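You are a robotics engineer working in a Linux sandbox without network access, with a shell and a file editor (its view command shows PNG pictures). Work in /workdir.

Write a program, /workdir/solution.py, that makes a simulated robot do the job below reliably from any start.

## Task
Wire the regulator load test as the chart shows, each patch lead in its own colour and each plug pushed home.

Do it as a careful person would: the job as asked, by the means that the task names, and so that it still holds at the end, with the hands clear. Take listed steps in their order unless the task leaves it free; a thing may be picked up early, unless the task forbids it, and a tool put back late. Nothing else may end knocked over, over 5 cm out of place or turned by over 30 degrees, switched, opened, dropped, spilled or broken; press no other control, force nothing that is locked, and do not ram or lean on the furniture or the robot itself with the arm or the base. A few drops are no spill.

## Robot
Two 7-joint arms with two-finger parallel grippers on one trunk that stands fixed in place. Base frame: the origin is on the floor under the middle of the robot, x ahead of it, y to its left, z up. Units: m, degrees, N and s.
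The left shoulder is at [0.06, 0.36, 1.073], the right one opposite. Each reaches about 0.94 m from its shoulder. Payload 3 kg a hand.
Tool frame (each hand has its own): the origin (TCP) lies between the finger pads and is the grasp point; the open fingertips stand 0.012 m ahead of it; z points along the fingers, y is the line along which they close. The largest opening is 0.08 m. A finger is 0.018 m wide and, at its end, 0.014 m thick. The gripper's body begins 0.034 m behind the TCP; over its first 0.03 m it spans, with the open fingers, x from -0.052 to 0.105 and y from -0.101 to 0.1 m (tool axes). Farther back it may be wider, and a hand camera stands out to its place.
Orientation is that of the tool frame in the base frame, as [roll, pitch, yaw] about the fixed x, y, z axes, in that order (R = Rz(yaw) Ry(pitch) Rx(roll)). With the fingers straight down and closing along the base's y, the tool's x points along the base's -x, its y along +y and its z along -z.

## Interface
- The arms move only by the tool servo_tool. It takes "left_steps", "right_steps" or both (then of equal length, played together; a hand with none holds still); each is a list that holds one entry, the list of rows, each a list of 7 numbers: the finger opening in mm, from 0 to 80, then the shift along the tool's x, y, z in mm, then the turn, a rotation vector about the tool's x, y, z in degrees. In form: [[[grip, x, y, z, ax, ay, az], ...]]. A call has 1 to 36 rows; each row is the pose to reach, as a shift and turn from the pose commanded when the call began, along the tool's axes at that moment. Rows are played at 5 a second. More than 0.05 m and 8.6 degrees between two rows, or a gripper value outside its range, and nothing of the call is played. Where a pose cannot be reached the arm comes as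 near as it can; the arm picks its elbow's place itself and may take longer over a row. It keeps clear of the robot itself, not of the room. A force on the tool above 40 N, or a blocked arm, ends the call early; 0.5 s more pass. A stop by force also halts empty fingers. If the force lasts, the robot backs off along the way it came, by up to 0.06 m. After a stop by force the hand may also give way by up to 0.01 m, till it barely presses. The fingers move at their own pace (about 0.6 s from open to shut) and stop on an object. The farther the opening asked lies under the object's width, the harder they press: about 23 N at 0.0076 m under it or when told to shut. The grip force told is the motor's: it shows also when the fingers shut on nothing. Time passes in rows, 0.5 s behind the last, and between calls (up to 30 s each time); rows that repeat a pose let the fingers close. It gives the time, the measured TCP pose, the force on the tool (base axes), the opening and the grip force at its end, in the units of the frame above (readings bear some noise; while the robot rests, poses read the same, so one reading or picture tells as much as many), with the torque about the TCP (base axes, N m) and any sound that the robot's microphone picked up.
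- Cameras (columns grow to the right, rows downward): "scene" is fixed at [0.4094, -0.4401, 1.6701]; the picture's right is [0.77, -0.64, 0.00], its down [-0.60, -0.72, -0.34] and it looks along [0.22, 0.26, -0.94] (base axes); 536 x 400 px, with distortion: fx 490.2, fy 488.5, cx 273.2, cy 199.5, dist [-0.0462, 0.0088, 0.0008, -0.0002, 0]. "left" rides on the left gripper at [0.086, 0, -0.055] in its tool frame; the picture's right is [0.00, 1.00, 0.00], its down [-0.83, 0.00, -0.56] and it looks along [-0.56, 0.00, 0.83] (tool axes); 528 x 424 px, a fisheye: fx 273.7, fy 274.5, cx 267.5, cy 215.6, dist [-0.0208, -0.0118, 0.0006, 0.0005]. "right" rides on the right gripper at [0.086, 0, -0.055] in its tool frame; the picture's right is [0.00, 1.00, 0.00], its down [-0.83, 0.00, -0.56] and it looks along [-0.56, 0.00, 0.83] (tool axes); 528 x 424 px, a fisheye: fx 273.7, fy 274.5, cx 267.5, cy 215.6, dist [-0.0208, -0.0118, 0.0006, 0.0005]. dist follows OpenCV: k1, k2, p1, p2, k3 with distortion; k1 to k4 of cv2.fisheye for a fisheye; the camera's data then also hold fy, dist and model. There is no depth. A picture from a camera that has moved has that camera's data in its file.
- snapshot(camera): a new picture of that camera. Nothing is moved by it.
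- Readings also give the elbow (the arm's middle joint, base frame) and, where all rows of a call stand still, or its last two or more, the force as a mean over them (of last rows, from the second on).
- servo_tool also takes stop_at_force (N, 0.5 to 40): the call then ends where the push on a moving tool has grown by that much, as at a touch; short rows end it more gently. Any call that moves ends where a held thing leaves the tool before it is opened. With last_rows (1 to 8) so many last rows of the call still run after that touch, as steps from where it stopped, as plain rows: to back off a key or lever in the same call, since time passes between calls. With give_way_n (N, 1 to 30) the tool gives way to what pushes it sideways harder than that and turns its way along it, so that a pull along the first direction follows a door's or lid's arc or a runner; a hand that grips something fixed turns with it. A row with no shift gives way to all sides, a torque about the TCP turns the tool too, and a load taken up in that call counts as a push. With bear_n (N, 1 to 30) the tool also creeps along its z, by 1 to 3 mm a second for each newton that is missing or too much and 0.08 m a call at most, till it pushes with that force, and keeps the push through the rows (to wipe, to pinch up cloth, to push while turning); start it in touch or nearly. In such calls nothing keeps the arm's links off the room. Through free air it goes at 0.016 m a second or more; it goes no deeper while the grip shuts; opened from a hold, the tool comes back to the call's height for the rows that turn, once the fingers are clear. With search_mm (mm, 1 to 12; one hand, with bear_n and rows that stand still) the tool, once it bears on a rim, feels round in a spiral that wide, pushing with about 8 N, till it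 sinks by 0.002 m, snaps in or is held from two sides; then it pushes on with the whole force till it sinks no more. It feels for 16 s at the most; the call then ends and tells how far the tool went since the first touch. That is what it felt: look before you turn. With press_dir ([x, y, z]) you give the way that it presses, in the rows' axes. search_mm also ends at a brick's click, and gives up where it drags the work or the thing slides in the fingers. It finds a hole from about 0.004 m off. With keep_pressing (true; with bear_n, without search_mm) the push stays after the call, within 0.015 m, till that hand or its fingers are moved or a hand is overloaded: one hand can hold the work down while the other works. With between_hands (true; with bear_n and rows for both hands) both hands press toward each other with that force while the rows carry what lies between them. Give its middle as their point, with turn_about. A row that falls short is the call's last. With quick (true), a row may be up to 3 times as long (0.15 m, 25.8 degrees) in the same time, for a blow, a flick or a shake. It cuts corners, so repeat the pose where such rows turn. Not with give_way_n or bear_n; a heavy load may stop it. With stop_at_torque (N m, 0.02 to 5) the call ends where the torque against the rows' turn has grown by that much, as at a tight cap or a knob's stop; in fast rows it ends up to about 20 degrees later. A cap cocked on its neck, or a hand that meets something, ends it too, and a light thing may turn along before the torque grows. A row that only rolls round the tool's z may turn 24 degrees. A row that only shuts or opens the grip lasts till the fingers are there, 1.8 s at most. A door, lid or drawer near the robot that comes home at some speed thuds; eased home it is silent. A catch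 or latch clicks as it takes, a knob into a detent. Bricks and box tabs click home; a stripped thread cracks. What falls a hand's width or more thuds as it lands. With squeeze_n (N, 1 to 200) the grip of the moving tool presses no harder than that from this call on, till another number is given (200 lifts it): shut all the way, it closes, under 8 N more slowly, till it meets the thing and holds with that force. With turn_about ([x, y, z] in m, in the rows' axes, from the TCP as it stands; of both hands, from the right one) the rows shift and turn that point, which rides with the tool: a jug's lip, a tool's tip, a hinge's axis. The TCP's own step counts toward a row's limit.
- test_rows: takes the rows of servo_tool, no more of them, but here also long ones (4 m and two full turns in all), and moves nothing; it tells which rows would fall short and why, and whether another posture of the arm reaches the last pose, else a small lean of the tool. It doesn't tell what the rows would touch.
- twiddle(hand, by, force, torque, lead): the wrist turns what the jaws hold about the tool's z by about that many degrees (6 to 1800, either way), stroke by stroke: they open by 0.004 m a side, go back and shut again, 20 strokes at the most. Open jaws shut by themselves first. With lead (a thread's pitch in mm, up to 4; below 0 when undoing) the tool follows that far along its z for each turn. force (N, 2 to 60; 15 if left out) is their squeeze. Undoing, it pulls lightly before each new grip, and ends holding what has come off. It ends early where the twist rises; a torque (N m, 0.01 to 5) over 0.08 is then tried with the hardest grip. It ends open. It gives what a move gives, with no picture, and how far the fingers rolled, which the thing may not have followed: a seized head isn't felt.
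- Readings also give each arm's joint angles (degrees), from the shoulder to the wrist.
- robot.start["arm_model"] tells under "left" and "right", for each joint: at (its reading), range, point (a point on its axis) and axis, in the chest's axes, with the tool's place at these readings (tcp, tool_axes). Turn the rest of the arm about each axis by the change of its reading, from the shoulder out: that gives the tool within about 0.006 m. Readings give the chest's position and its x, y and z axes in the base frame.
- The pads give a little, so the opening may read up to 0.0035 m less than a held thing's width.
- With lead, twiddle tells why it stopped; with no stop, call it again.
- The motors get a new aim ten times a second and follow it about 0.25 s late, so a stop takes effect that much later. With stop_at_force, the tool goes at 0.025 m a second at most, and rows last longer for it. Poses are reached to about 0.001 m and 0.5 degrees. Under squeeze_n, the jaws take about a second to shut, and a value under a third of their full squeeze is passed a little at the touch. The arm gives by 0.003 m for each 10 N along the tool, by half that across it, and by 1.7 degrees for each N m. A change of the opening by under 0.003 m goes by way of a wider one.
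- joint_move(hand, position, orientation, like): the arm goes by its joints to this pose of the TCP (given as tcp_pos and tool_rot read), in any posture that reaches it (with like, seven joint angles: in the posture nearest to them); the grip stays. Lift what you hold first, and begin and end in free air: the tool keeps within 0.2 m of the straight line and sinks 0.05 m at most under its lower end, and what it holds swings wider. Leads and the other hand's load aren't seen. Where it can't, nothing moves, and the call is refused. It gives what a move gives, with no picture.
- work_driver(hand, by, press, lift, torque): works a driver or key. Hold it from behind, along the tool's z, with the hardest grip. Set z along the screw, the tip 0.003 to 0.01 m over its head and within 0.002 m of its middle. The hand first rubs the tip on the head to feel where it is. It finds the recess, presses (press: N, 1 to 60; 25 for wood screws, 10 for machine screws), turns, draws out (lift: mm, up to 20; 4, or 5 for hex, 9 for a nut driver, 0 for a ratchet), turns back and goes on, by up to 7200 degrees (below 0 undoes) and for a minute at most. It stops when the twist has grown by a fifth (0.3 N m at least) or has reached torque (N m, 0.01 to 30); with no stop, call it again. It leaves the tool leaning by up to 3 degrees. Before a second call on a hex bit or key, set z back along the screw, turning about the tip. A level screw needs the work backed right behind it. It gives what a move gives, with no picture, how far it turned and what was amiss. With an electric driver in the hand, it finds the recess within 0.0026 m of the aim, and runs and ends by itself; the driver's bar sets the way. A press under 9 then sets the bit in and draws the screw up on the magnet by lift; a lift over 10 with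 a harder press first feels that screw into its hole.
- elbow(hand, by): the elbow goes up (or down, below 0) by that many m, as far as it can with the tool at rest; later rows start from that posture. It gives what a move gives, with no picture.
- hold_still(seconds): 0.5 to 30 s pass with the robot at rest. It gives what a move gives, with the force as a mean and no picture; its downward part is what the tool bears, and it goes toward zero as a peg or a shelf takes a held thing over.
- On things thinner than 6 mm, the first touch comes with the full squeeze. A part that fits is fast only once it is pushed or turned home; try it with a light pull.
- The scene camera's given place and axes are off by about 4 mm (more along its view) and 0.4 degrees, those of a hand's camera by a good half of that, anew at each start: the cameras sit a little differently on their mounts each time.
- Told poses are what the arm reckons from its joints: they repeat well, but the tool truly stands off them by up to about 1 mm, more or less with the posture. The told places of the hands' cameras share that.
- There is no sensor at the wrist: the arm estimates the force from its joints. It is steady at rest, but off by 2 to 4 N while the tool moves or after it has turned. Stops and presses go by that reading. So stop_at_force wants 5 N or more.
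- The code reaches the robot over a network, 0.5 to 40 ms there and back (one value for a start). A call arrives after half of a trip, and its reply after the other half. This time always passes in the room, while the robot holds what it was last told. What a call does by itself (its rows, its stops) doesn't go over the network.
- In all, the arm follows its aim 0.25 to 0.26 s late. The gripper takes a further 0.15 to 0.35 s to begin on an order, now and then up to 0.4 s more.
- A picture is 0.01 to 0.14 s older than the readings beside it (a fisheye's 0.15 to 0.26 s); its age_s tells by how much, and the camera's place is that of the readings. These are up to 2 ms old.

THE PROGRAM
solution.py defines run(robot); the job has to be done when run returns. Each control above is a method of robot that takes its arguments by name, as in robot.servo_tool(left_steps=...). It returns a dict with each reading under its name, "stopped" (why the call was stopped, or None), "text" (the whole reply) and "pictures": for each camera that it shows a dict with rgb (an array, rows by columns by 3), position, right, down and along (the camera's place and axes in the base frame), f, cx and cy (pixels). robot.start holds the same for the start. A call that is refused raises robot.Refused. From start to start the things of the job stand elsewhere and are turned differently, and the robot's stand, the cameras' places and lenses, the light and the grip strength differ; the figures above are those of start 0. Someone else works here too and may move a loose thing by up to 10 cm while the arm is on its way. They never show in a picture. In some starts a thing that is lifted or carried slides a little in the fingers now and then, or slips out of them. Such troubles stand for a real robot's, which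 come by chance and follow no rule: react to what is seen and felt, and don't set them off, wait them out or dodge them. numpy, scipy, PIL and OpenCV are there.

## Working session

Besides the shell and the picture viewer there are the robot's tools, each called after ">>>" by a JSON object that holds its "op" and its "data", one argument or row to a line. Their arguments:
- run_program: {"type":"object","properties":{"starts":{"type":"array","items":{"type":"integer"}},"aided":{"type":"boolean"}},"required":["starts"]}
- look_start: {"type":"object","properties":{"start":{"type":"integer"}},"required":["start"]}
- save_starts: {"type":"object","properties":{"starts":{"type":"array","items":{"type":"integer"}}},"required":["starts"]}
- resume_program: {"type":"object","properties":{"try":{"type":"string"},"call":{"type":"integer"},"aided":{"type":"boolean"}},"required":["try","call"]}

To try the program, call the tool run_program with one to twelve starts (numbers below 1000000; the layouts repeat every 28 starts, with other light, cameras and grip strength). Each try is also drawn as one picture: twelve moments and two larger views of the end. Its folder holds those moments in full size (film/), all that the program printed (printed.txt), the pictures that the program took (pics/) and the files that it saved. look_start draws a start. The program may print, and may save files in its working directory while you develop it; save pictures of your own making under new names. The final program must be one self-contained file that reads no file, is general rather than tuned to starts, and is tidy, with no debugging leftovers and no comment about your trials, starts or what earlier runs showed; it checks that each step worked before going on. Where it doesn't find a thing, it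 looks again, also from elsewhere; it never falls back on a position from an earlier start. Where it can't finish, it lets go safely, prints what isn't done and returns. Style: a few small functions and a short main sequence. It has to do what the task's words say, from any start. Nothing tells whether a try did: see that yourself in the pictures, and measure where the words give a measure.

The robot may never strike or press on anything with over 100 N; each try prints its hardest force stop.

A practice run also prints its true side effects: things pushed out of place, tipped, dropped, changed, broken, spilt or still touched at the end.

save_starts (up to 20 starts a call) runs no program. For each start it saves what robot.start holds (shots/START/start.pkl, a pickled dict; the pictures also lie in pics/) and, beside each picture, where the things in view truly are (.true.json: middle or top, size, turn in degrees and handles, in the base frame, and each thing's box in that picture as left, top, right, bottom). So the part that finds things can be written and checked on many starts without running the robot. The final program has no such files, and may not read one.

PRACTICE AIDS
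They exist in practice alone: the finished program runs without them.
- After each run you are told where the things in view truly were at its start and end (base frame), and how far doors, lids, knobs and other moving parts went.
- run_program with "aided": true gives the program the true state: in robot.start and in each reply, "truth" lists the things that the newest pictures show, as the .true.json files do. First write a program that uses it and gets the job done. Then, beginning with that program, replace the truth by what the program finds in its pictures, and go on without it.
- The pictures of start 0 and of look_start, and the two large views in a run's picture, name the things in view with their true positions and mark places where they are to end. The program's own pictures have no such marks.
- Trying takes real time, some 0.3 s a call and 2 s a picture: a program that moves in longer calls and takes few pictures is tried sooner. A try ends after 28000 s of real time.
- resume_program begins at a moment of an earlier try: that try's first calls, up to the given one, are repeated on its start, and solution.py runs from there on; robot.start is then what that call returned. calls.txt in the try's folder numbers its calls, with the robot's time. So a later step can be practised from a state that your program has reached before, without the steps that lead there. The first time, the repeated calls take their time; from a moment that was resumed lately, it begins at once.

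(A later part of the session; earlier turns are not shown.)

```bash
cd /workdir && sed -n 420,830p main.py
```

```text
        """The y near that socket, and toward the lead's other one, where the fewest other leads lie."""
        others = sum(heights > 0 for lead, heights in self.clutter.items() if lead != colour)
        lying_at = self.y[(others > 0) & (np.abs(self.x + 0.13) < 0.08)]
        between = np.mean([SOCKETS[end] for end in CHART[colour]])
        return min(np.clip(SOCKETS[name] + np.arange(-0.1, 0.11, 0.01), -0.2, 0.2),
                   key=lambda y: np.exp(-((lying_at - y) / 0.03) ** 2).sum() + 500 * abs(y - between))

    def clutter_round(self, colour, plug):
        """The clutter without that plug and the start of its lead."""
        offset = (self.plane - plug.tip)[..., :2]
        back = np.clip(-offset @ unit(plug.axis[:2]), 0, LENGTH)[..., None]
        away = np.linalg.norm(offset + back * unit(plug.axis[:2]), axis=-1)
        return np.max([heights * (away > (0.011 if name in (colour, "black") else 0))
                       for name, heights in self.clutter.items()], 0)


def rig_pattern(yaw, cell):
    """The red, yellow, green and blue of the rig's top, seen from above."""
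    points = lattice(np.arange(-34, 35) * cell, np.arange(-85, 86) * cell, 0.0)[:, :, 0] @ turn("z", yaw)
    x, y = points[..., 0], points[..., 1]
    rings = sum(np.hypot(x, y - SOCKETS[name]) < 0.008 for name in RED_SOCKETS)
    boxes = [(np.abs(x - 0.025) < 0.045) & (np.abs(y - mid) < half)
             for mid, half in ((0.19, 0.045), (-0.05, 0.08), (0.09, 0.045))]
    pattern = np.dstack([10 * rings] + boxes).astype(np.float32)
    return pattern - pattern.mean((0, 1))


def spot_rig(views, cell=0.003):
    """The bench, to a few mm, from the colours of the instruments."""
    plane = lattice(np.arange(0.4, 1.05, cell), np.arange(-0.8, 0.4, cell), PANEL)[:, :, 0]
    seen = sum(np.nan_to_num(view.sample(np.dstack([view.colour[name] for name in ("red", "yellow", "green", "blue")]), plane))
               for view in views)
    matches = {yaw: cv2.matchTemplate(seen, rig_pattern(yaw, cell), cv2.TM_CCORR) for yaw in range(-12, 13)}
    yaw = max(matches, key=lambda key: matches[key].max())
    row, col = np.unravel_index(matches[yaw].argmax(), matches[yaw].shape)
    return Bench(*plane[row + 34, col + 85, :2], yaw)


def spot_ring(view, near):
    """The pixel at the middle of the red socket near that point, or None."""
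    steps = np.arange(-100, 101) * 0.00025
    plane = lattice(steps, steps, 0.0)[:, :, 0]
    radius = np.linalg.norm(plane[56:-56, 56:-56], axis=-1)
    ring = cv2.GaussianBlur(((radius > 0.0033) & (radius < 0.0082)).astype(np.float32), (0, 0), 2)
    red = view.sample(view.colour["red"], near + plane)
    if np.isnan(red).any() or red.max() < 0.3:
        return None
    fits = cv2.matchTemplate(red, ring - ring.mean(), cv2.TM_CCORR)
    row, col = np.unravel_index(fits.argmax(), fits.shape)
    if np.corrcoef(red[row:row + 89, col:col + 89].ravel(), ring.ravel())[0, 1] > 0.85:
        return np.array(view.project(near + plane[row + 44, col + 44]))
    return None


def calibrate(views, rough):
    """The bench and the camera's mount that fit the red sockets in all views, or None."""
    marks = [(view, name, spot_ring(view, rough.socket(name))) for view in views for name in RED_SOCKETS]
    marks = [mark for mark in marks if mark[2] is not None]
    if len(marks) < 10:
        return None

    def misfit(p):
        for view in views:
            view.remount(p[4:] / 1000)
        origin, rot = rough.origin + p[:3] / 1000, turn("z", rough.yaw + p[3] / 5)
        errors = [view.project(origin + rot @ [0, SOCKETS[name], PANEL]) - pixel for view, name, pixel in marks]
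        return np.r_[np.ravel(errors) / 0.6, p[2] / 0.4, p[4:7] / 1.5, p[7:] / 4]

    fit = least_squares(lambda p: misfit(p - 100), np.full(10, 100.0), loss="soft_l1", diff_step=1e-3)
    p = fit.x - 100
    print("calib", len(marks), p.round(1).tolist(), np.sqrt(np.mean(fit.fun ** 2)).round(2), rough.origin[:2] + p[:2] / 1000)  # DEV
    x, y = rough.origin[:2] + p[:2] / 1000
    return Bench(x, y, rough.yaw + p[3] / 5), p[4:] / 1000


# ---------------------------------------------------------------- the hand

class Blocked(Exception):
    """The hand didn't get to where it was sent."""


class Arm:
    """The arm's kinematics, for choosing postures that keep it off the wall on its right."""

    REST = np.array([20, 30, 0, 120, -8, 30, 0])
    PULL = np.array([0, 0, 0.01, 0, 0.015, 0, 0.001])

    def __init__(self, model, chest):
        self.at, self.range, self.axes = (np.array(model[name]) for name in ("at", "range", "axis"))
        self.points, self.tcp = np.add(model["point"], chest), np.add(model["tcp"], chest)
        self.tool, self.wall = np.transpose(model["tool_axes"]), -np.inf

    def chain(self, angles):
        """The tool's pose and the joints' places."""
        rot, shift, joints = np.eye(3), np.zeros(3), []
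        turns = Rotation.from_rotvec(unit(self.axes) * (angles - self.at)[:, None], degrees=True)
        for point, step in zip(self.points, turns.as_matrix()):
            joints.append(shift + rot @ point)
            rot = rot @ step
            shift = joints[-1] - rot @ point
        return shift + rot @ self.tcp, rot @ self.tool, np.array(joints)

    def posture(self, pos, rot):
        """The joint angles for a pose with the elbow up and the wrist unflipped, or None."""
        def misfit(angles):
            tcp, axes, joints = self.chain(angles)
            near_wall = np.maximum(self.wall + np.array([0.17, 0.125]) - joints[[3, 5], 1], 0)
            return np.r_[1000 * (tcp - pos), 200 * (axes - rot).ravel(), 30 * near_wall,
                         self.PULL * (angles - self.REST)]

        fit = least_squares(misfit, self.REST, bounds=(self.range + [1, -1]).T, max_nfev=40)
        return fit.x if np.abs(fit.fun).max() < 1 else None


class Hand:
    """One arm: its latest readings, straight moves and its camera."""

    def __init__(self, robot, side):
        self.robot, self.side, self.grip, self.mount, self.heard = robot, side, 80, np.zeros(6), ""
        self.arm = Arm(robot.start["arm_model"][side], robot.start["chest position"])
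        self.shortfall, self.tare, self.held = np.zeros(3), np.zeros(3), None
        self.read(robot.start)

    def read(self, reply):
        self.pos = np.array(reply[self.side + "_tcp_pos"])
        self.rot = turn("xyz", reply[self.side + "_tool_rot"])
        self.gap, self.angles = reply[self.side + "_finger_gap"], np.array(reply[self.side + "_joint angles"])
        self.force = np.array(reply[self.side + "_contact_force"])
        self.heard += " " + str(reply.get("heard", ""))
        return reply["stopped"]

    def row(self, pos, rot):
        """The shift (mm) and turn (degrees) from here to a pose."""
        return np.r_[(pos - self.pos) @ self.rot * 1000, Rotation.from_matrix(self.rot.T @ rot).as_rotvec(degrees=True)]

    def steps(self, rows):
        return {self.side + "_steps": [[[float(self.grip), *map(float, row)] for row in rows]]}

    def play(self, rows, **options):
        return self.read(self.robot.servo_tool(**self.steps(rows), **options))

    def move(self, pos, rot=None, grip=None, step=40, **options):
        """Goes straight to a pose by `step` mm a row; tells why it stopped early, if it did."""
        self.grip = self.grip if grip is None else grip
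        rows = self.row(self.pos - self.shortfall, self.rot), self.row(pos - self.shortfall, self.rot if rot is None else rot)
        span = rows[1] - rows[0]
        count = min(int(max(np.linalg.norm(span[:3]) / step, np.linalg.norm(span[3:]) / np.clip(step, 4, 8))) + 1, 36)
        stopped = self.play(np.linspace(*rows, count + 1)[1:], **options)
        held_back = not stopped and np.linalg.norm(pos - self.pos) > 0.002
        self.shortfall = (pos - self.pos) * held_back    # the next rows count from the aim, not from the tool
        return stopped

    def feel(self, pos, rot=None):
        """Goes slowly to a pose and stops at a light push or pull; tells whether it got there."""
        return not self.move(pos, rot, step=4.5, stop_at_force=10)

    def travel(self, pos, rot):
        """Goes to a pose by the joints, in legs short enough to keep near the straight line."""
        goal = self.arm.posture(pos, rot)
        if goal is None:
            raise Blocked
        halfway, (bulge, half_turned, _) = (self.pos + pos) / 2, self.arm.chain((self.angles + goal) / 2)
        if np.linalg.norm(bulge - halfway) > 0.01 and np.linalg.norm(self.row(pos, rot)) > 40:
            if self.reaches(halfway, half_turned):
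                self.travel(halfway, half_turned)
        angles = Rotation.from_matrix(rot).as_euler("xyz", degrees=True)
        try:
            arrived = not self.read(self.robot.joint_move(hand=self.side, position=pos.tolist(),
                                                          orientation=angles.tolist(), like=goal.tolist()))
            self.shortfall = np.zeros(3)
        except self.robot.Refused:
            arrived = self.feel(pos, rot)
        if not arrived:
            raise Blocked

    def sweep(self, pos, rot):
        """Points that the hand passes on its way to a pose."""
        rows = np.linspace(0, self.row(pos, rot), 9)
        turns = self.rot @ Rotation.from_rotvec(rows[:, 3:], degrees=True).as_matrix()
        return self.pos + rows[:, None, :3] @ self.rot.T / 1000 + hand_points(40) @ turns.transpose(0, 2, 1)

    def set_grip(self, grip):
        if grip != self.grip:
            self.grip = grip
            self.play(np.zeros((2, 6)))

    def let_go(self):
        self.held = None
        self.set_grip(20)

    def squeeze(self, force):
        self.play(np.zeros((3, 6)), squeeze_n=force)

    def press(self, force, search):
        """Bears down, feeling round for a hole."""
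        self.play(np.zeros((2, 6)), bear_n=force, search_mm=search, press_dir=(-UP @ self.rot).tolist())

    def reaches(self, pos, rot):
        return self.arm.posture(pos, rot) is not None

    def rise(self, height):
        if self.pos[2] < height - 0.005:
            self.feel(np.r_[self.pos[:2], height])

    def holds(self):
        return 0.009 < self.gap < 0.0135

    def depth(self):
        """How far the held plug's tip is under the sockets' rims."""
        return PANEL - (self.pos + self.rot @ self.held.tip)[2]

    def look(self, masked=True):
        """A view, once the arm has come to rest."""
        self.read(self.robot.hold_still(seconds=0.6))
        view = View(self.robot.snapshot(camera=self.side)["pictures"][self.side], self.mount)
        for part in parts_in_view(self.gap * 1000) if masked else []:
            view.hide(self.pos + part @ self.rot.T)
        return view


def go(hand, bench, pos, rot):
    """Goes to a pose: by the joints in free air, by feel where a lead may catch on the hand."""
    for goal in (pos, np.r_[pos[:2], max(pos[2], hand.pos[2])]):
        if not bench.may_catch(hand.sweep(goal, rot)) and hand.reaches(goal, rot):
            hand.travel(goal, rot)
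            if goal is pos:
                return
    if not (hand.reaches(pos, rot) and hand.feel(pos, rot)):
        raise Blocked


def station(hand, bench, x, y, z, tilt, yaw=0):
    """This pose of the bench's frame, or the nearest toward the middle that the arm reaches."""
    pos, rot = bench.world([x, max(y, WALL + 0.12), z]), attitude(bench.yaw + yaw, tilt)
    nearer = np.linspace(pos, [0.5, bench.origin[1], z], 25)
    return next((p for p in nearer if in_reach(p, rot) and hand.reaches(p, rot)), pos), rot


def get_clear(hand, bench):
    """Draws the hand out from among the leads; one that catches is tipped off on another way out."""
    hand.rise(0.84)
    if not bench.may_catch(hand.sweep(hand.pos, hand.rot)):
        return
    y = bench.local(hand.pos)[1]
    low, high = [(-0.08, y, 0.83, 10), (-0.16, y, 0.83, 30)], [(-0.04, y, 0.86, -30), (-0.04, y, 0.93, -30)]
    for way in ([], low, high, [(-0.06, y + 0.05, 0.85, 0, 40)], [(-0.06, y - 0.05, 0.85, 0, -40)]):
        for pose in way + [(-0.14, y, 0.92, -10)]:
            start = hand.pos
            if not hand.feel(*station(hand, bench, *pose)):
                print("  CAUGHT", pose)  # DEV
                hand.look()  # DEV
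                hand.move(hand.pos + np.clip(start - hand.pos, -0.01, 0.01), step=4)
                break
        else:
            return
    if hand.move(*station(hand, bench, -0.14, y, 0.95, 0), step=4, stop_at_force=25):
        raise Blocked


def look_from(hand, bench, x, y, z, tilt=5, yaw=0):
    """A view with the open hand at this pose of the bench's frame."""
    go(hand, bench, *station(hand, bench, x, y, z, tilt, yaw))
    hand.set_grip(80)
    return hand.look()


def survey(robot, hand):
    """Finds the rig and calibrates the hand's camera on it; gives the bench, or None."""
    views = [View(picture) for picture in robot.start["pictures"].values()]
    for y in (-0.2, -0.4, 0.0):
        rough = spot_rig(views)
        hand.arm.wall = rough.origin[1] + WALL
        views = [look_from(hand, rough, -0.15, side, 0.95) for side in (-0.2, 0, 0.2)]
        rough = spot_rig(views)
        views += [look_from(hand, rough, *pose) for pose in (
            (-0.05, 0.13, 0.89, -35), (-0.06, 0.06, 0.89, 0, -35), (-0.06, -0.1, 0.89, 0, 35), (-0.05, -0.1, 0.89, -35))]
        fit = calibrate(views, rough)
        if fit:
            bench, hand.mount = fit
            hand.arm.wall = bench.origin[1] + WALL
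            bench.note_clutter(views[:3])
            for colour in CHART:
                for plug in find_plugs(views[:3], colour, bench)[:1]:
                    bench.last_seen[colour] = middle(plug)
            return bench
        hand.travel(np.array([0.55, y, 1.08]), attitude(0, 0))
        views = [hand.look(), View(robot.snapshot(camera="scene")["pictures"]["scene"])]
    return None


def seek(hand, bench, colour):
    """Yields sightings of a lead's loose plugs: near its last place first, then all over the bench."""
    first = np.clip(bench.local(bench.last_seen[colour])[1], -0.18, 0.25)
    for x, y, z in ((-0.13, first, 0.94), (-0.15, -0.17, 0.97), (-0.15, 0.2, 0.97), (-0.2, 0, 0.97)):
        sides = sorted((y - 0.06, y + 0.06), key=lambda side: abs(side - bench.local(hand.pos)[1]))
        views = [look_from(hand, bench, x, side, z) for side in sides]
        bench.note_clutter(views)
        yield find_plugs(views, colour, bench)
        views.append(look_from(hand, bench, -0.02, y, 0.99, 15))
        yield find_plugs(views, colour, bench, anywhere=True)
    bench.passed_over[colour].clear()


# ---------------------------------------------------------------- taking a plug

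def in_tool(plug, pos, rot):
    """A plug in the tool frame, once the fingers have shut on it at this pose."""
    axis = unit(plug.axis @ rot * [1, 0, 1])
    return Plug((middle(plug) - pos) @ rot * [1, 0, 1] + MIDDLE * axis, axis)


def hold(angle, ahead, out):
    """A plug in the tool frame at this lean, its middle ahead of the TCP and out toward the fingertips."""
    axis = turn("y", angle)[:, 2]
    return Plug((MIDDLE + ahead) * axis + out * np.sign(angle) * np.cross(axis, [0, 1, 0]), axis)


def grasp_place(plug, rot, ahead=0.0, deeper=0.0):
    """The TCP's place for taking a plug with the very fingertips, so that the hand can lean over it."""
    angle = lean(Plug(None, plug.axis @ rot))
    held = hold(angle, ahead + np.interp(abs(angle), (LEAN, 140), (0.005, -0.007)),
                np.interp(abs(angle), (LEAN, 70, 90, 110), (0.0086, 0.0115, 0.0105, 0.0115)) - deeper)
    pos = middle(plug) - rot @ middle(held)
    pos[..., 2] = np.maximum(pos[..., 2], TABLE + finger_drop(rot))
    return pos


def crowding(bench, clutter, points):
    """How deep, in mm summed over the points, the hand reaches into plugs and leads."""
    return 1000 * np.maximum(bench.lookup(clutter, points) - points[..., 2], 0).sum(-1)


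def grasps(bench, colour, plug):
    """The ways to take a plug that keep the hand off the rig, best first."""
    obstacles, clutter, free = bench.obstacles(), bench.clutter_round(colour, plug), []
    for yaw, tilt in product(wrap(yaw_pitch(plug.axis)[0] + np.arange(0, 360, 15)), range(-40, 91 - LEAN, 10)):
        rot = attitude(yaw, tilt)
        angle, skew = lean(Plug(None, plug.axis @ rot)), np.arcsin(min(abs(plug.axis @ rot[:, 1]), 1))
        if not (-110 < yaw < 170 and LEAN - 8 < abs(angle) < 125 and skew < 1.06):
            continue
        cost = 3 * skew + abs(abs(angle) - LEAN) / 50 + 3 * (angle < 0) + skew * abs(abs(angle) - 90) / 15
        for ahead, play in product((0, -0.005, 0.005), (10, 6)):
            pos, gap = grasp_place(plug, rot, ahead, 0.005 * min(skew, 0.5)), 12 / np.cos(skew) + 18 * np.tan(skew) + play
            points = pos + np.vstack([hand_points(round(gap)), hand_points(14)]) @ rot.T
            if in_reach(pos, rot) and np.all(points[:, 2] > bench.lookup(obstacles, points)):
                free.append(Grasp(cost + 150 * abs(ahead) + (10 - play) / 20 + crowding(bench, clutter, points) / 15,
                                  pos, rot, gap))
    return sorted(free, key=lambda grasp: grasp.cost)


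def best_grasp(hand, bench, colour, plug):
    options = grasps(bench, colour, plug)
    return next((g for g in options[:4] + options[4::3] if hand.reaches(g.pos - 0.005 * UP, g.rot)), None)


def look_closely(hand, bench, colour, plug, grasp):
    """Measures a plug from beside and from over its grasp; None if it is no longer there."""
    aside = grasp.rot[:, 1] * np.sign(grasp.rot[:, 1] @ (bench.world([-0.3, -0.1, TABLE]) - grasp.pos))
    beside = [grasp.pos + shift * aside + 0.085 * UP for shift in (0.1, 0.07, 0.04)]
    hand.set_grip(4)
    go(hand, bench, next((pos for pos in beside if hand.reaches(pos, grasp.rot)), grasp.pos + 0.085 * UP), grasp.rot)
    views = [hand.look()]
    go(hand, bench, grasp.pos + 0.07 * UP, grasp.rot)
    if hand.move(grasp.pos + 0.025 * UP, grasp.rot, grip=45, step=5, stop_at_force=10):
        raise Blocked
    views.append(hand.look())
    guess, (score, plug) = plug, fit_plug(views, colour, plug)
    print("  close", colour, round(score, 2), middle(plug).round(4), yaw_pitch(plug.axis).round(1))  # DEV
    if score < 0.5:
        bench.passed_over[colour].append(guess)
        return None
    yaw, pitch = yaw_pitch(plug.axis)
    if abs(pitch) < 4 and middle(plug)[2] < TABLE + RADIUS + 0.0015:
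        sight = middle(plug) - views[1].pos
        plug = lying(np.r_[views[1].pos + sight * (TABLE + RADIUS - views[1].pos[2]) / sight[2], yaw, 0])
    return plug


def close_on(hand, plug, grasp):
    """Lowers the fingers round a plug and shuts them, once more and lower if they miss it."""
    hand.move(grasp.pos + 0.016 * UP, grasp.rot, grip=grasp.gap, step=4)
    for pos in (grasp.pos, grasp.pos - 0.004 * UP):
        touch = pos[2] - finger_drop(grasp.rot) < TABLE + 0.001
        stopped = hand.move(pos - 0.004 * touch * UP, grasp.rot, step=3, stop_at_force=8)
        if stopped and hand.pos[2] > pos[2] + 0.001:
            hand.move(pos, grasp.rot, step=1, stop_at_force=14)
        if hand.pos[2] > grasp.pos[2] + 0.004:
            break
        hand.set_grip(0)
        if hand.holds():
            gauge = hand.pos[2] - finger_drop(hand.rot) - TABLE
            hand.held = in_tool(plug, hand.pos - gauge * UP * bool(touch and stopped and gauge < 0.001), hand.rot)
            return True
        hand.set_grip(grasp.gap)
        if touch:
            break
    return False


def pick(hand, bench, colour, plug):
    """Takes a plug; tells whether it is now held ready for plugging in."""
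    for _ in range(3):
        grasp = plug and best_grasp(hand, bench, colour, plug)
        if grasp is None:
            break
        print("  grasp cost %.2f" % grasp.cost, grasp.pos.round(4), "gap", round(grasp.gap), "lean", round(lean(in_tool(plug, grasp.pos, grasp.rot))), "tilt", round(np.degrees(np.arcsin(grasp.rot[2, 0]))))  # DEV
        row = hand.row(grasp.pos + 0.025 * UP, grasp.rot)
        if np.linalg.norm(row[:3]) < 15 and np.linalg.norm(row[3:]) < 22:
            if not close_on(hand, plug, grasp):
                break
            square = plug.axis[2] == 0 and abs(lean(hand.held) - LEAN) < 2 and abs(plug.axis @ hand.rot[:, 1]) < 0.1
```

```bash
cd /workdir && sed -n 830,1250p main.py; cat devtail.py mk.sh ed.py
```

```text
            square = plug.axis[2] == 0 and abs(lean(hand.held) - LEAN) < 2 and abs(plug.axis @ hand.rot[:, 1]) < 0.1
            return square or lean_over(hand, bench, colour, plug)
        hand.rise(grasp.pos[2] + 0.085)
        plug = look_closely(hand, bench, colour, plug, grasp)
    return False


def clear_places(bench, colour, plug):
    """Places on the table where the hand can lean over a plug, best first."""
    anchors = [bench.socket(name) for name in CHART[colour] if name in bench.plugged]
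    obstacles, own = cv2.dilate(bench.obstacles(), disc(0.01)), bench.clutter[colour]
    own[own < TABLE + 0.01] = 0
    clutter = cv2.dilate(bench.clutter_round(colour, plug), disc(0.012))
    spots = bench.world(lattice(np.arange(FRONT_EDGE + 0.05, -0.1, 0.012), np.arange(-0.25, 0.3, 0.012),
                                TABLE + RADIUS).reshape(-1, 3))
    places = []
    for yaw in bench.yaw + np.array([0, -15, 15, -30, 30, -45, 45]):
        axis, rot = direction(yaw, 0), attitude(yaw, 90 - LEAN)
        pos = grasp_place(Plug(spots + MIDDLE * axis, axis), rot)
        points = pos[:, None] + hand_points(14) @ rot.T
        bed = spots[:, None] + np.arange(-0.04, 0.03, 0.002)[:, None] * axis - RADIUS * UP
        cost = (np.log1p(crowding(bench, clutter, points) + crowding(bench, clutter, bed)) / 50
                + np.linalg.norm(spots - middle(plug), axis=1) / 2 + abs(yaw - bench.yaw) / 2000)
        fits = in_reach(pos, rot) & np.all(points[..., 2] > bench.lookup(obstacles, points), 1)
        for anchor in anchors:
            lead = (spots - 0.025 * axis - anchor)[:, :2]
            fits &= np.linalg.norm(lead, axis=1) < 0.19
            cost += 0.1 * (1 - unit(lead) @ axis[:2])
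        places += [(c, Plug(spot + MIDDLE * axis, axis)) for c, spot in zip(cost[fits], spots[fits])]
    return [place for _, place in sorted(places, key=lambda item: item[0])]


def laying_pose(held, place):
    """The pose that lays the held plug on a place, as flat as the hand can."""
    yaw, angle = yaw_pitch(place.axis)[0], lean(held)
    if angle < -20:
        rot = attitude(min(yaw + 180, 170), np.clip(-90 - angle, -25, 90 - LEAN))
    else:
        rot = attitude(yaw, np.clip(90 - angle, -25, 90 - LEAN))
    plug = Plug(rot @ held.tip, rot @ held.axis)
    pos = middle(place) - middle(plug)
    pos[2] = TABLE + 0.0005 + max(-lowest(plug), finger_drop(rot))
    return pos, rot


def set_on_table(hand, bench, colour, origin):
    """Brings the held plug down on a clear place near its origin."""
    hand.rise(min(hand.pos[2] + 0.04, 0.87))
    poses = [laying_pose(hand.held, place) for place in clear_places(bench, colour, origin)[:200:8] + [origin]]
    pos, rot = next(((pos, rot) for pos, rot in poses if hand.reaches(pos - 0.005 * UP, rot)), poses[-1])
    print("  lay", pos.round(3), Rotation.from_matrix(rot).as_euler("xyz", degrees=True).round())  # DEV
    over = np.r_[pos[:2], max(hand.pos[2], pos[2] + 0.03)]
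    go(hand, bench, over, hand.rot if hand.reaches(over, hand.rot) else rot)
    go(hand, bench, pos + 0.025 * UP, rot)
    hand.feel(pos, rot)


def lean_over(hand, bench, colour, origin):
    """Holds the plug lightly on the table while the hand leans over its lead; tells whether it could.

    A plug that is held the wrong way round is only laid there.
    """
    set_on_table(hand, bench, colour, origin)
    held = hand.held
    if lean(held) < 0 or not hand.holds():
        hand.let_go()
        return False
    yaw = yaw_pitch(hand.rot @ held.axis)[0]
    rot = attitude(yaw, 90 - LEAN)
    spot = (hand.pos + hand.rot @ middle(held))[:2]
    pos = grasp_place(lying(np.r_[spot, TABLE + RADIUS, yaw, 0]), rot)
    hand.squeeze(3)
    hand.move(pos, rot, step=1)
    hand.move(pos - 0.004 * UP, rot, step=2, stop_at_force=8)
    hand.squeeze(200)
    needed = np.interp(lean(held), (LEAN, 70, 90, 120), (0.0086, 0.0117, 0.012, 0.015))
    raised = max(needed - held.tip @ np.cross(held.axis, [0, 1, 0]), 0) + max(hand.pos[2] - pos[2] - 0.001, 0)
    plug = lying(np.r_[spot, TABLE + RADIUS + raised, yaw, -np.degrees(np.arctan(raised / 0.014))])
    hand.held = in_tool(plug, hand.pos, hand.rot)
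    return hand.holds()


# ---------------------------------------------------------------- plugging in

def over_socket(bench, name, held, height, before=0.0):
    """The pose that holds the plug upright, its tip this far over and before a socket."""
    rot = attitude(bench.yaw, -min(lean(held), LEAN + 1))
    return bench.socket(name) + bench.rot @ [-before, 0, height] - rot @ held.tip, rot


def peck(hand, bench, name, before):
    """Lowers the pin gently, this far before the socket; tells how deep it got."""
    if hand.depth() > -0.002:
        hand.move(hand.pos + (hand.depth() + 0.004) * UP, step=5)
    for height in (0.005, 0.003):
        hand.move(*over_socket(bench, name, hand.held, height, before), step=5)
    hand.tare = hand.force
    hand.move(hand.pos - 0.011 * UP, step=2, stop_at_force=7)
    return hand.depth()


def find_hole(hand, bench, name):
    """Pecks along the line on which a plug can swing in the fingers, and feels round where it dips."""
    depths = {}
    for before in np.array([0, -1, 1, -2, 2, -3, -4, 3, -5, -6]) * 0.0022:
        depths[before] = peck(hand, bench, name, before)
        deepest = max(depths, key=depths.get)
        on_panel = [depth for depth in depths.values() if depth > depths[deepest] - 0.0025]
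        if depths[deepest] > min(0.0025, min(on_panel) + 0.0009):
            break
    else:
        deepest = -0.002
    print("  pecks", [round(float(d) * 1000, 1) for d in depths.values()])  # DEV
    if deepest != before:
        peck(hand, bench, name, deepest)
    if hand.depth() < 0.005:
        hand.press(6, 4)
        print("  searched", round(hand.depth() * 1000, 1))  # DEV
    return 0.0022 < hand.depth() < 0.0135 or "snap" in hand.heard


def straighten(hand, bench, name):
    """Stands a plug upright whose tip is in the socket, letting it swing in a light grip."""
    held, axis = hand.held, -UP @ hand.rot
    upright = Plug(held.tip + (held.tip - PINCH) @ held.axis * (axis - held.axis), axis)
    shift = (bench.socket(name) - hand.pos - hand.rot @ upright.tip) @ bench.rot[:, 0]
    if abs(shift) > 0.003:
        print("  straighten", round(shift * 1000, 1))  # DEV
        hand.held = upright
        hand.squeeze(5)
        hand.move(hand.pos + shift * bench.rot[:, 0] - max(0.006 - hand.depth(), 0) * UP, step=0.5)
        hand.squeeze(200)


def push(hand):
    """Pushes the plug to its socket's bottom, yielding sideways lest it jam; tells whether it snapped."""
    for _ in range(16):
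        *side, down = hand.force - hand.tare
        if hand.depth() > PIN + 0.005 or down > 16 and "snap" in hand.heard and np.hypot(*side) < 3:
            break
        shift = np.r_[np.clip(side, -8, 8) * 0.13, -np.clip((23 - down) / 5, 0, 2.5)]
        hand.move(hand.pos + shift / 1000, step=5)
    print("  pushed", _, round(hand.depth() * 1000, 1), (hand.force - hand.tare).round(1), hand.heard.split())  # DEV
    return "snap" in hand.heard


def regrip(hand, bench, name, sunk):
    """Takes a full hold of a plug that stands this deep in its socket; tells whether it is there."""
    held = hold(LEAN - 8, 0.005, 0.002)
    pos, rot = over_socket(bench, name, held, -sunk)
    hand.let_go()
    if np.linalg.norm(pos - hand.pos) > 0.03:
        for distance in (0.14, 0.03):
            go(hand, bench, pos - distance * rot[:, 2], rot)
    for _ in range(2):
        hand.feel(pos, rot)
    hand.tare, hand.held = hand.force, held
    hand.set_grip(0)
    return hand.holds()


def leave(hand):
    """Lets go of a plug in its socket and backs off along the fingers, where no lead can hook them."""
    hand.let_go()
    hand.feel(hand.pos - 0.05 * hand.rot[:, 2])
    hand.look()  # DEV


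def carry(hand, bench, colour, name):
    """Brings the held plug over its socket. A free lead goes over the others and lands on a clear strip."""
    hand.rise(0.82)
    x, y, _ = np.clip(bench.local(hand.pos), [-0.2, -0.25, 0], [-0.12, 0.25, 0])
    stops = [(x, y, 0.85)]
    if len(bench.vacant(colour)) == 2:
        strip = bench.clear_strip(colour, name)
        stops = [(-0.2, y, 1.03), (-0.2, strip, 1.03), (-0.2, strip, 0.89)]
    for stop in [(*stop, 10) for stop in stops] + [(-0.13, SOCKETS[name], 0.857, -15)]:
        go(hand, bench, *station(hand, bench, *stop))
        if not hand.holds():
            return
    go(hand, bench, *over_socket(bench, name, hand.held, 0.018))


def well_held(hand, colour):
    """Checks the plug's place in the fingers by a picture; tells whether it can be plugged in so."""
    score, held = fit_held(hand.look(masked=False), colour, hand)
    if score > 0.33:
        hand.held = held
    return score > 0.33 and abs(lean(held) - LEAN) < 20 and held.tip @ held.axis > 0.026


def plug_in(hand, bench, colour, name):
    """Carries the held plug to its socket and seats it; if that fails, it stays in the hand."""
    carry(hand, bench, colour, name)
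    hand.heard = hand.heard.replace("snap", "")
    for _ in range(2):
        if not (hand.holds() and well_held(hand, colour)):
            return
        if find_hole(hand, bench, name):
            straighten(hand, bench, name)
            if push(hand) or regrip(hand, bench, name, 0.011) and push(hand):
                bench.plugged.add(name)
                return leave(hand)
        hand.move(hand.pos + (hand.depth() + 0.018) * UP, step=5)


def inspect(hand, bench):
    """Looks along the sockets, strikes off plugs that have come out and pushes home those that stand out.

    Tells whether all was in order.
    """
    hand.heard, in_order = "", True
    views = [look_from(hand, bench, -0.15, y, 0.86, -25) for y in np.linspace(-0.2, 0.2, 5)]
    for colour, name in [(colour, name) for colour in CHART for name in CHART[colour] if name in bench.plugged]:
        out = seating(views, colour, bench.socket(name))
        if out is None:
            bench.plugged.remove(name)
        elif out > 0.002:
            if regrip(hand, bench, name, PIN - out):
                push(hand)
            leave(hand)
            get_clear(hand, bench)
        in_order &= out is not None and out <= 0.002
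    return in_order


# ---------------------------------------------------------------- the job

def socket_for(bench, colour, plug, plugs):
    """The left plug of a lead goes to its left socket, so that the lead isn't twisted."""
    vacant = bench.vacant(colour)
    left = np.cross(sum(p.axis for p in plugs), UP)
    return vacant[0] if all(middle(plug) @ left >= middle(p) @ left for p in plugs) else vacant[-1]


def choose(hand, bench, colour):
    """The loose plug of a lead that is easiest to take, and its socket; None if there is none."""
    for plugs in seek(hand, bench, colour):
        ranked = [(grasp.cost + 2 * abs(SOCKETS[socket_for(bench, colour, plug, plugs)]), k)
                  for k, plug in enumerate(plugs) if (grasp := best_grasp(hand, bench, colour, plug))]
        print(colour, "ranked", np.round(ranked, 2).tolist(), [(bench.local(middle(p)).round(3).tolist(), yaw_pitch(p.axis).round().tolist()) for p in plugs])  # DEV
        if ranked:
            plug = plugs[min(ranked)[1]]
            return plug, socket_for(bench, colour, plug, plugs)
    return None


def advance(hand, bench, colour):
    """Takes one loose plug of a lead and plugs it in, or lays it better."""
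    if choice := choose(hand, bench, colour):
        plug, name = choice
        bench.last_seen[colour] = middle(plug)
        if pick(hand, bench, colour, plug):
            bench.last_seen[colour] = bench.socket(name)
            plug_in(hand, bench, colour, name)
    else:
        start_over(hand, bench, colour)


def start_over(hand, bench, colour):
    """Draws a lead's one seated plug and plugs it in afresh, which lays the other end in the open."""
    for name in bench.plugged.intersection(CHART[colour]):
        there = regrip(hand, bench, name, PIN)
        bench.plugged.remove(name)
        if there:
            hand.move(hand.pos + 0.035 * UP, step=2)
            plug_in(hand, bench, colour, name)


def tidy_up(hand, bench, colour):
    """Leaves the hand clear of the leads and empty."""
    get_clear(hand, bench)
    if hand.held and hand.gap > 0.001:
        set_on_table(hand, bench, colour, lying(np.r_[hand.pos[:2], TABLE + RADIUS, bench.yaw, 0]))
    hand.let_go()
    get_clear(hand, bench)


def wire(hand, bench):
    """Works through the leads; one that keeps failing waits till the others have had their turn."""
    tries = Counter()
    while todo := [colour for colour in CHART if bench.vacant(colour) and tries[colour] < 10]:
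        colour = min(todo, key=lambda lead: tries[lead] // 7)
        tries[colour] += 1
        before = len(bench.plugged)  # DEV
        for step in (start_over if tries[colour] == 6 else advance, tidy_up):
            with suppress(Blocked):
                step(hand, bench, colour)
        print("==", colour, sorted(bench.plugged), len(bench.plugged) > before)  # DEV


def run(robot):
    Hand(robot, "left").move(np.array([0.38, 0.5, 1.1]), attitude(0, 0))
    hand = Hand(robot, "right")
    bench = survey(robot, hand)
    if bench is None:
        print("Not done: the test rig wasn't found.")
        return
    for _ in range(3):
        wire(hand, bench)
        with suppress(Blocked):
            if inspect(hand, bench):
                break
    with suppress(Blocked):
        go(hand, bench, *station(hand, bench, -0.2, 0, 0.95, -15))
    for colour in CHART:
        for name in bench.vacant(colour):
            print(f"Not done: the {colour} lead isn't plugged into {name}.")


# ---- development logging
import builtins, pickle, time as _time, traceback
_LOG = []
_OUT = open("log.txt", "w")
def print(*a):
    builtins.print(*a, file=_OUT, flush=True)
    if str(a[0]).startswith(("Not done", "SUM")): builtins.print(*a)
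class _Proxy:
    def __init__(s, robot):
        s.r = robot; s.start = robot.start; s.Refused = robot.Refused; s.n = 0; s.last = robot.start; s.truth = []
    def __getattr__(s, name):
        def call(**kw):
            try: r = getattr(s.r, name)(**kw); s.n += 1
            except s.Refused as e:
                print("  REFUSED", name, str(e)[:200]); raise
            if "right_tcp_pos" in r:
                s.last = r
                o = {k: v for k, v in kw.items() if "steps" not in k and k not in ("press_dir", "hand", "position", "orientation", "like")}
                print("    #%d t%.0f" % (s.n, r["time_s"]), name[:5], r["right_tcp_pos"], r["right_tool_rot"], "F", r["right_contact_force"], "gap", r["right_finger_gap"], "q", [round(x) for x in r["right_joint angles"]], o or "", r.get("heard", ""), (r["stopped"] or "")[:90 if "limit" not in (r["stopped"] or "") else 400], [l for l in r["text"].split("\n") if "short" in l] or "")
            elif name == "snapshot":
                p = r["pictures"][kw["camera"]]
                s.truth = [t for t in r.get("truth", []) if "plug" in t["name"]]
                _LOG.append(dict(n=s.n, pic={k: v for k, v in p.items() if k != "rgb"}, truth=r.get("truth"), pos=s.last["right_tcp_pos"], rot=s.last["right_tool_rot"], gap=s.last["right_finger_gap"]))
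                print("    #%d snap %d" % (s.n, len(_LOG) - 1))
            elif "short" in r["text"]:
                print("    #%d" % s.n, r["text"][:170])
            return r
        return call
def _near(colour, c):
    T = [t for t in _P.truth if t["name"].startswith(colour)]
    return min(T, key=lambda t: np.linalg.norm(np.array(t["centre"]) - c)) if T else None
def _report(tag, colour, plug):
    c = plug.tip - 0.027 * plug.axis; t = _near(colour, c)
    if t: print("  TRUE", tag, colour, "err", ((c - t["centre"]) * 1000).round(1), "pitch %.1f true %d" % (yaw_pitch(plug.axis)[1], 90 - t["tilt"]), "yaw %.1f true %.0f" % (yaw_pitch(plug.axis)[0], t["yaw"] + 90))
_fit_held, _look_closely, _run, _survey = fit_held, look_closely, run, survey
def fit_held(view, colour, hand):
    out = _fit_held(view, colour, hand)
    _LOG[-1].update(held=tuple(hand.held), colour=colour)
    for tag, h in (("prior", hand.held), ("held", out[1])):
        _report(tag, colour, Plug(hand.pos + hand.rot @ h.tip, hand.rot @ h.axis))
    return out
class Blocked(Exception):
    def __init__(s): print("  BLOCKED", [f.name for f in traceback.extract_stack()[-5:-1]])
def look_closely(hand, bench, colour, plug, grasp):
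    out = _look_closely(hand, bench, colour, plug, grasp)
    _LOG[-1].update(close=tuple(plug), colour=colour)
    _report("far", colour, plug)
    if out: _report("close", colour, out)
    return out
_META = {}
def survey(robot, hand):
    out = _survey(robot, hand)
    _META.update(mount=hand.mount, bench=(*out.origin[:2], out.yaw))
    return out
def run(robot):
    global _P
    _P = _Proxy(robot); t0 = _time.process_time()
    try: _run(_P)
    except Exception: print("SUM crash", traceback.format_exc())
    _P.snapshot(camera="right")
    print("SUM z", sorted(t["centre"][2] for t in _P.truth if t["centre"][2] != 0.799), len(_P.truth))
    _P.snapshot(camera="scene")
    print("SUM cpu %.0f calls %d pics %d" % (_time.process_time() - t0, _P.n, len(_LOG)), " ".join(l.split()[1][:3] + ("+" if "True" in l else "-") for l in open("log.txt") if l.startswith("==")))
    pickle.dump((_META, _LOG), open("log.pkl", "wb"))
cat main.py devtail.py > solution.py
"""Small editing helpers for main.py."""
class Ed:
    def __init__(s,f='main.py'): s.f=f; s.s=open(f).read()
    def rep(s,a,b,n=1):
        assert s.s.count(a)>=1,a
        if n==1: assert s.s.count(a)==1,(a,s.s.count(a))
        s.s=s.s.replace(a,b)
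    def between(s,a,b,new):
        i=s.s.index(a); j=s.s.index(b,i) if b else len(s.s)
        s.s=s.s[:i]+new+s.s[j:]
    def save(s): open(s.f,'w').write(s.s)
```

```bash
cd /workdir && cp main.py main_v4.py && cat e5.py t13.py at.py seg.sh mm.py; ls runs | tail -12; nproc
```

```text
def _z(colour, bench, name):
    _P.snapshot(camera="right")
    t = _near(colour, bench.socket(name)); return t["centre"][2], t["tilt"]
def _run(robot):
    Hand(robot, "left").move(np.array([0.38, 0.5, 1.1]), attitude(0, 0))
    hand = Hand(robot, "right")
    bench, views = survey(robot, hand)
    bench.note_clutter(views)
    F = lambda: np.array(_P.last["right_contact_force"])
    for colour, name, how in (("black", "IN +", "steps"), ("red", "SUPPLY +", "wiggle"), ("yellow", "METER A", "wiggle"), ("green", "OUT +", "give"), ("blue", "LOAD -", "wiggle")):
        plugs = find_plugs(views, colour, bench)
        plugs = seek(hand, bench, colour, middle(plugs[0]))
        held = pick(hand, bench, colour, plugs[0])
        if not held: continue
        carry(hand, bench, colour, name, held)
        held = fit_held(hand.look(masked=False), colour, hand, held)
        for rnd in range(2):
            hand.heard = ""
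            if not find_hole(hand, bench, name, held): break
            f0 = F(); out = []
            if how == "steps":
                for k in range(14):
                    f = F() - f0
                    hand.play([np.r_[(np.r_[f[:2] * 0.12, -1.0]) @ hand.rot, 0, 0, 0]])
                    out.append("%.1f:%s%s" % (depth(hand, held) * 1000, (F() - f0).round().astype(int).tolist(), "S" * ("snap" in hand.heard)))
            elif how == "wiggle":
                a = np.radians(np.arange(0, 720, 45)); c = np.column_stack([np.cos(a), np.sin(a), 0 * a])
                hand.play(np.pad(c @ hand.rot, [(2, 2), (0, 3)]), bear_n=18 + 4 * rnd, press_dir=(-UP @ hand.rot).tolist())
            else:
                hand.move(hand.pos - (PIN + 0.009 - depth(hand, held)) * UP, step=1, give_way_n=2)
            print("SUM", how, name, " ".join(out), "depth %.1f" % (depth(hand, held) * 1000), (F() - f0).round(1), hand.heard.split(), _z(colour, bench, name))
            if rnd == 0:
                hand.heard = ""; out = []
                for k in range(6):
                    hand.play([np.r_[np.array([0, 0, 3.0]) @ hand.rot, 0, 0, 0]])
                    out.append("%.1f:%d%s" % (depth(hand, held) * 1000, (F() - f0)[2], "P" * ("pop" in hand.heard)))
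                hand.move(*over_socket(bench, name, held, 0.018), step=4)
                print("SUM pull", " ".join(out))
                held = fit_held(hand.look(masked=False), colour, hand, held)
        hand.set_grip(20); hand.feel(hand.pos - 0.05 * hand.rot[:, 2]); hand.feel(*station(hand, bench, -0.14, SOCKETS[name], 0.92, -10))
"""Visual seating check against truth."""
import sys,numpy as np, main as M, pickle,os
from main import *
from rl import Run
col={n:c for c,e in CHART.items() for n in e}
cases=[]
for a in sys.argv[1].split(','):
    r=Run(a); b=r.bench()
    ks=[k for k,l in enumerate(r.log[:-2]) if abs(l['pos'][2]-0.86)<0.003 and abs(l['rot'][1]-25)<1 and l['gap']>0.07]
    for k in ks:
        if all(k+j in ks for j in range(5)) and r.log[k]['pos'][1]<r.log[k+4]['pos'][1]-0.35:
            V=[r.view(k+j) for j in range(5)]
            for n in SOCKETS:
                z=[t['centre'][2] for j in range(5) for t in r.log[k+j]['truth'] if t['name']==col[n]+' patch plug' and np.linalg.norm(b.socket(n)[:2]-t['centre'][:2])<0.005]
                cases.append((a,k,n,V,b.socket(n),round((z[0]-0.799)*1000) if z else None))
def seat(views,colour,socket,shape):
    out=np.arange(-0.002,0.012,0.0002); tot=0
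    tips=lattice(0.0,np.arange(-0.003,0.0031,0.0005),out-PIN).reshape(-1,3)
    plugs=Plug(socket+tips,np.tile(-UP,(len(tips),1)))
    views=sorted(views,key=lambda view: np.linalg.norm(view.pos-socket))[:2]
    sc=np.mean([sharpness(v,colour,plugs,shape).reshape(-1,len(out)).max(0) for v in views],0)
    return sc.max(),out[sc.argmax()]*1000
top=[[s,r,0,0.85,-0.5] for s,r in ((42.5,5.7),(43.5,5.0),(44.5,4.3),(45.5,3.6))]
side=[[s,6.0,0,1,0] for s in (20,30,39)]+[[48,2.9,0,1,0]]
bot=[[16,1.5,5.8,0,1],[16,3.2,5,0,1],[16,4.6,3.8,0,1]]
for tag,shape in (('cur',SEATED),('top',np.array(top+side)),('both',np.array(top+side+bot))):
    print(tag); R={}
    for a,k,n,V,s,z in cases: R.setdefault(n,[]).append((z,*seat(V,col[n],s,shape)))
    for n,L in R.items():
        A=np.array([(s,o) for z,s,o in L if z==0])
        print('  %-9s'%n,len(A),'home',np.percentile(A[:,1],[0,50,100]).round(1),'minscore %.2f'%A[:,0].min(),'out',[(z,round(float(o),1)) for z,s,o in L if z and z>1],'none',[round(float(s),2) for z,s,o in L if z is None])
"""at.py RUN [all|a-b] : one line per (failed) attempt."""
import sys,re,os
def attempts(run):
    d=os.popen('sh rd.sh %s'%run).read().strip(); out=[]; cur=[]; snap=0; s0=0
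    def nums(l): return re.findall(r'-?\d+\.?\d*(?:e-?\d+)?',l)
    for l in open(d+'/log.txt'):
        l=l.rstrip(); w=l.split()
        if not w: continue
        if l.startswith('    #'):
            if w[1]=='snap': snap=int(w[2])
            else:
                if 'pop' in w: cur.append('POP')
                if 'thud' in l: cur.append('THUD')
                if 'stopped' in l and not re.search('as much as was asked|search_mm',l): cur.append('STOP'+w[0]+':'+l.split('hand):')[-1][:28].strip().replace(' ','_'))
            continue
        if w[0]=='==':
            out.append((w[-1]=='True',f'[{s0}-{snap}] {w[1][:3]} '+' '.join(cur))); cur=[]; s0=snap+1
        elif 'ranked' in w:
            m=re.findall(r'\(\[(.*?)\], \[(.*?)\]\)',l)
            cur.append('R'+''.join('(%s;%s)'%(','.join(str(round(float(x)*1000)) for x in a.split(',')),','.join(str(round(float(x))) for x in b.split(','))) for a,b in m))
        elif w[0]=='grasp': cur.append('G%s/g%s/l%s/t%s'%(w[2][:-1],w[-5],w[-3],w[-1]))
        elif w[0]=='close': cur.append('C'+w[2][1:])
        elif w[0]=='TRUE' and w[1] in('close','held'):
            n=nums(l); cur.append('e(%s;p%d/%s)'%(','.join(str(round(float(x))) for x in n[:3]),round(float(n[3])),n[4]))
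        elif w[0]=='lay': cur.append('lay')
        elif w[0]=='held':
            n=nums(l); cur.append('H%s(%s)/%s(%s)'%(n[0][1:4],n[1],n[5][1:4],n[8]))
        elif w[0]=='pecks': cur.append('pk'+','.join(nums(l)))
        elif w[0] in('searched','straighten'): cur.append(w[0][:3]+w[1])
        elif w[0]=='pushed': n=nums(l); cur.append('push%s:%s:%s%s'%(n[0],n[1],round(float(n[4])),'S'*('snap' in l)))
        elif w[0]=='BLOCKED': cur.append('BLOCKED:'+'>'.join(re.findall(r"'(\w+)'",l)[-3:]))
        elif w[0]=='seating': cur.append('%s:%s/%s/%s'%(w[1][:3],w[2][1:],w[3][:3],w[4]))
        elif w[0] not in('cand','TRUE','calib','SUM'): cur.append(re.sub(r'np.float64|\s+','',l)[:40])
    out.append((False,f'[{s0}-{snap}] end '+' '.join(cur)))
    return out
if __name__=='__main__':
  for run in sys.argv[1].split(','):
    print('---',run); prev=None
    for k,(ok,t) in enumerate(attempts(run)):
        a=sys.argv[2] if len(sys.argv)>2 else ''
        if '-' in a:
            x,y=map(int,a.split('-')); show=x<=k<=y
        else: show=a=='all' or not ok or re.search('POP|THUD|STOP|CAUGHT|BLOCKED',t)
        if show: print(k,'+' if ok else '-',t[:int(os.environ.get('W',330))])
# seg.sh RUN snapA snapB
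d=$(sh rd.sh $1)
awk -v a=$2 -v b=$3 '/ snap [0-9]/{s=$3} s>=a && s<b {print}' $d/log.txt | sed 's/np.float64//g; s/\(\.[0-9][0-9][0-9][0-9]\)[0-9]*/\1/g; s/,//g; s/  */ /g' | cut -c1-${4:-210}
"""mm.py RUN:k,RUN:k,... cols scale"""
import sys
from rl import *
R={}; ims=[]; lab=[]
for a in sys.argv[1].split(','):
    if ':' in a: run,k=a.split(':')
    else: k=a
    r=R.setdefault(run,Run(run)); im=r.img(int(k)); ims.append(im if 'scene' in r.files[int(k)] else im[::-1,::-1].copy()); lab.append(run+':'+k)
mont(ims,'v/a.png',int(sys.argv[2]) if len(sys.argv)>2 else 3,float(sys.argv[3]) if len(sys.argv)>3 else 0.8,lab)
018_start10
018_start5
019_start1
019_start19
020_start10
020_start12
020_start2
020_start4
020_start5
020_start7
020_start8
020_start9
2
```

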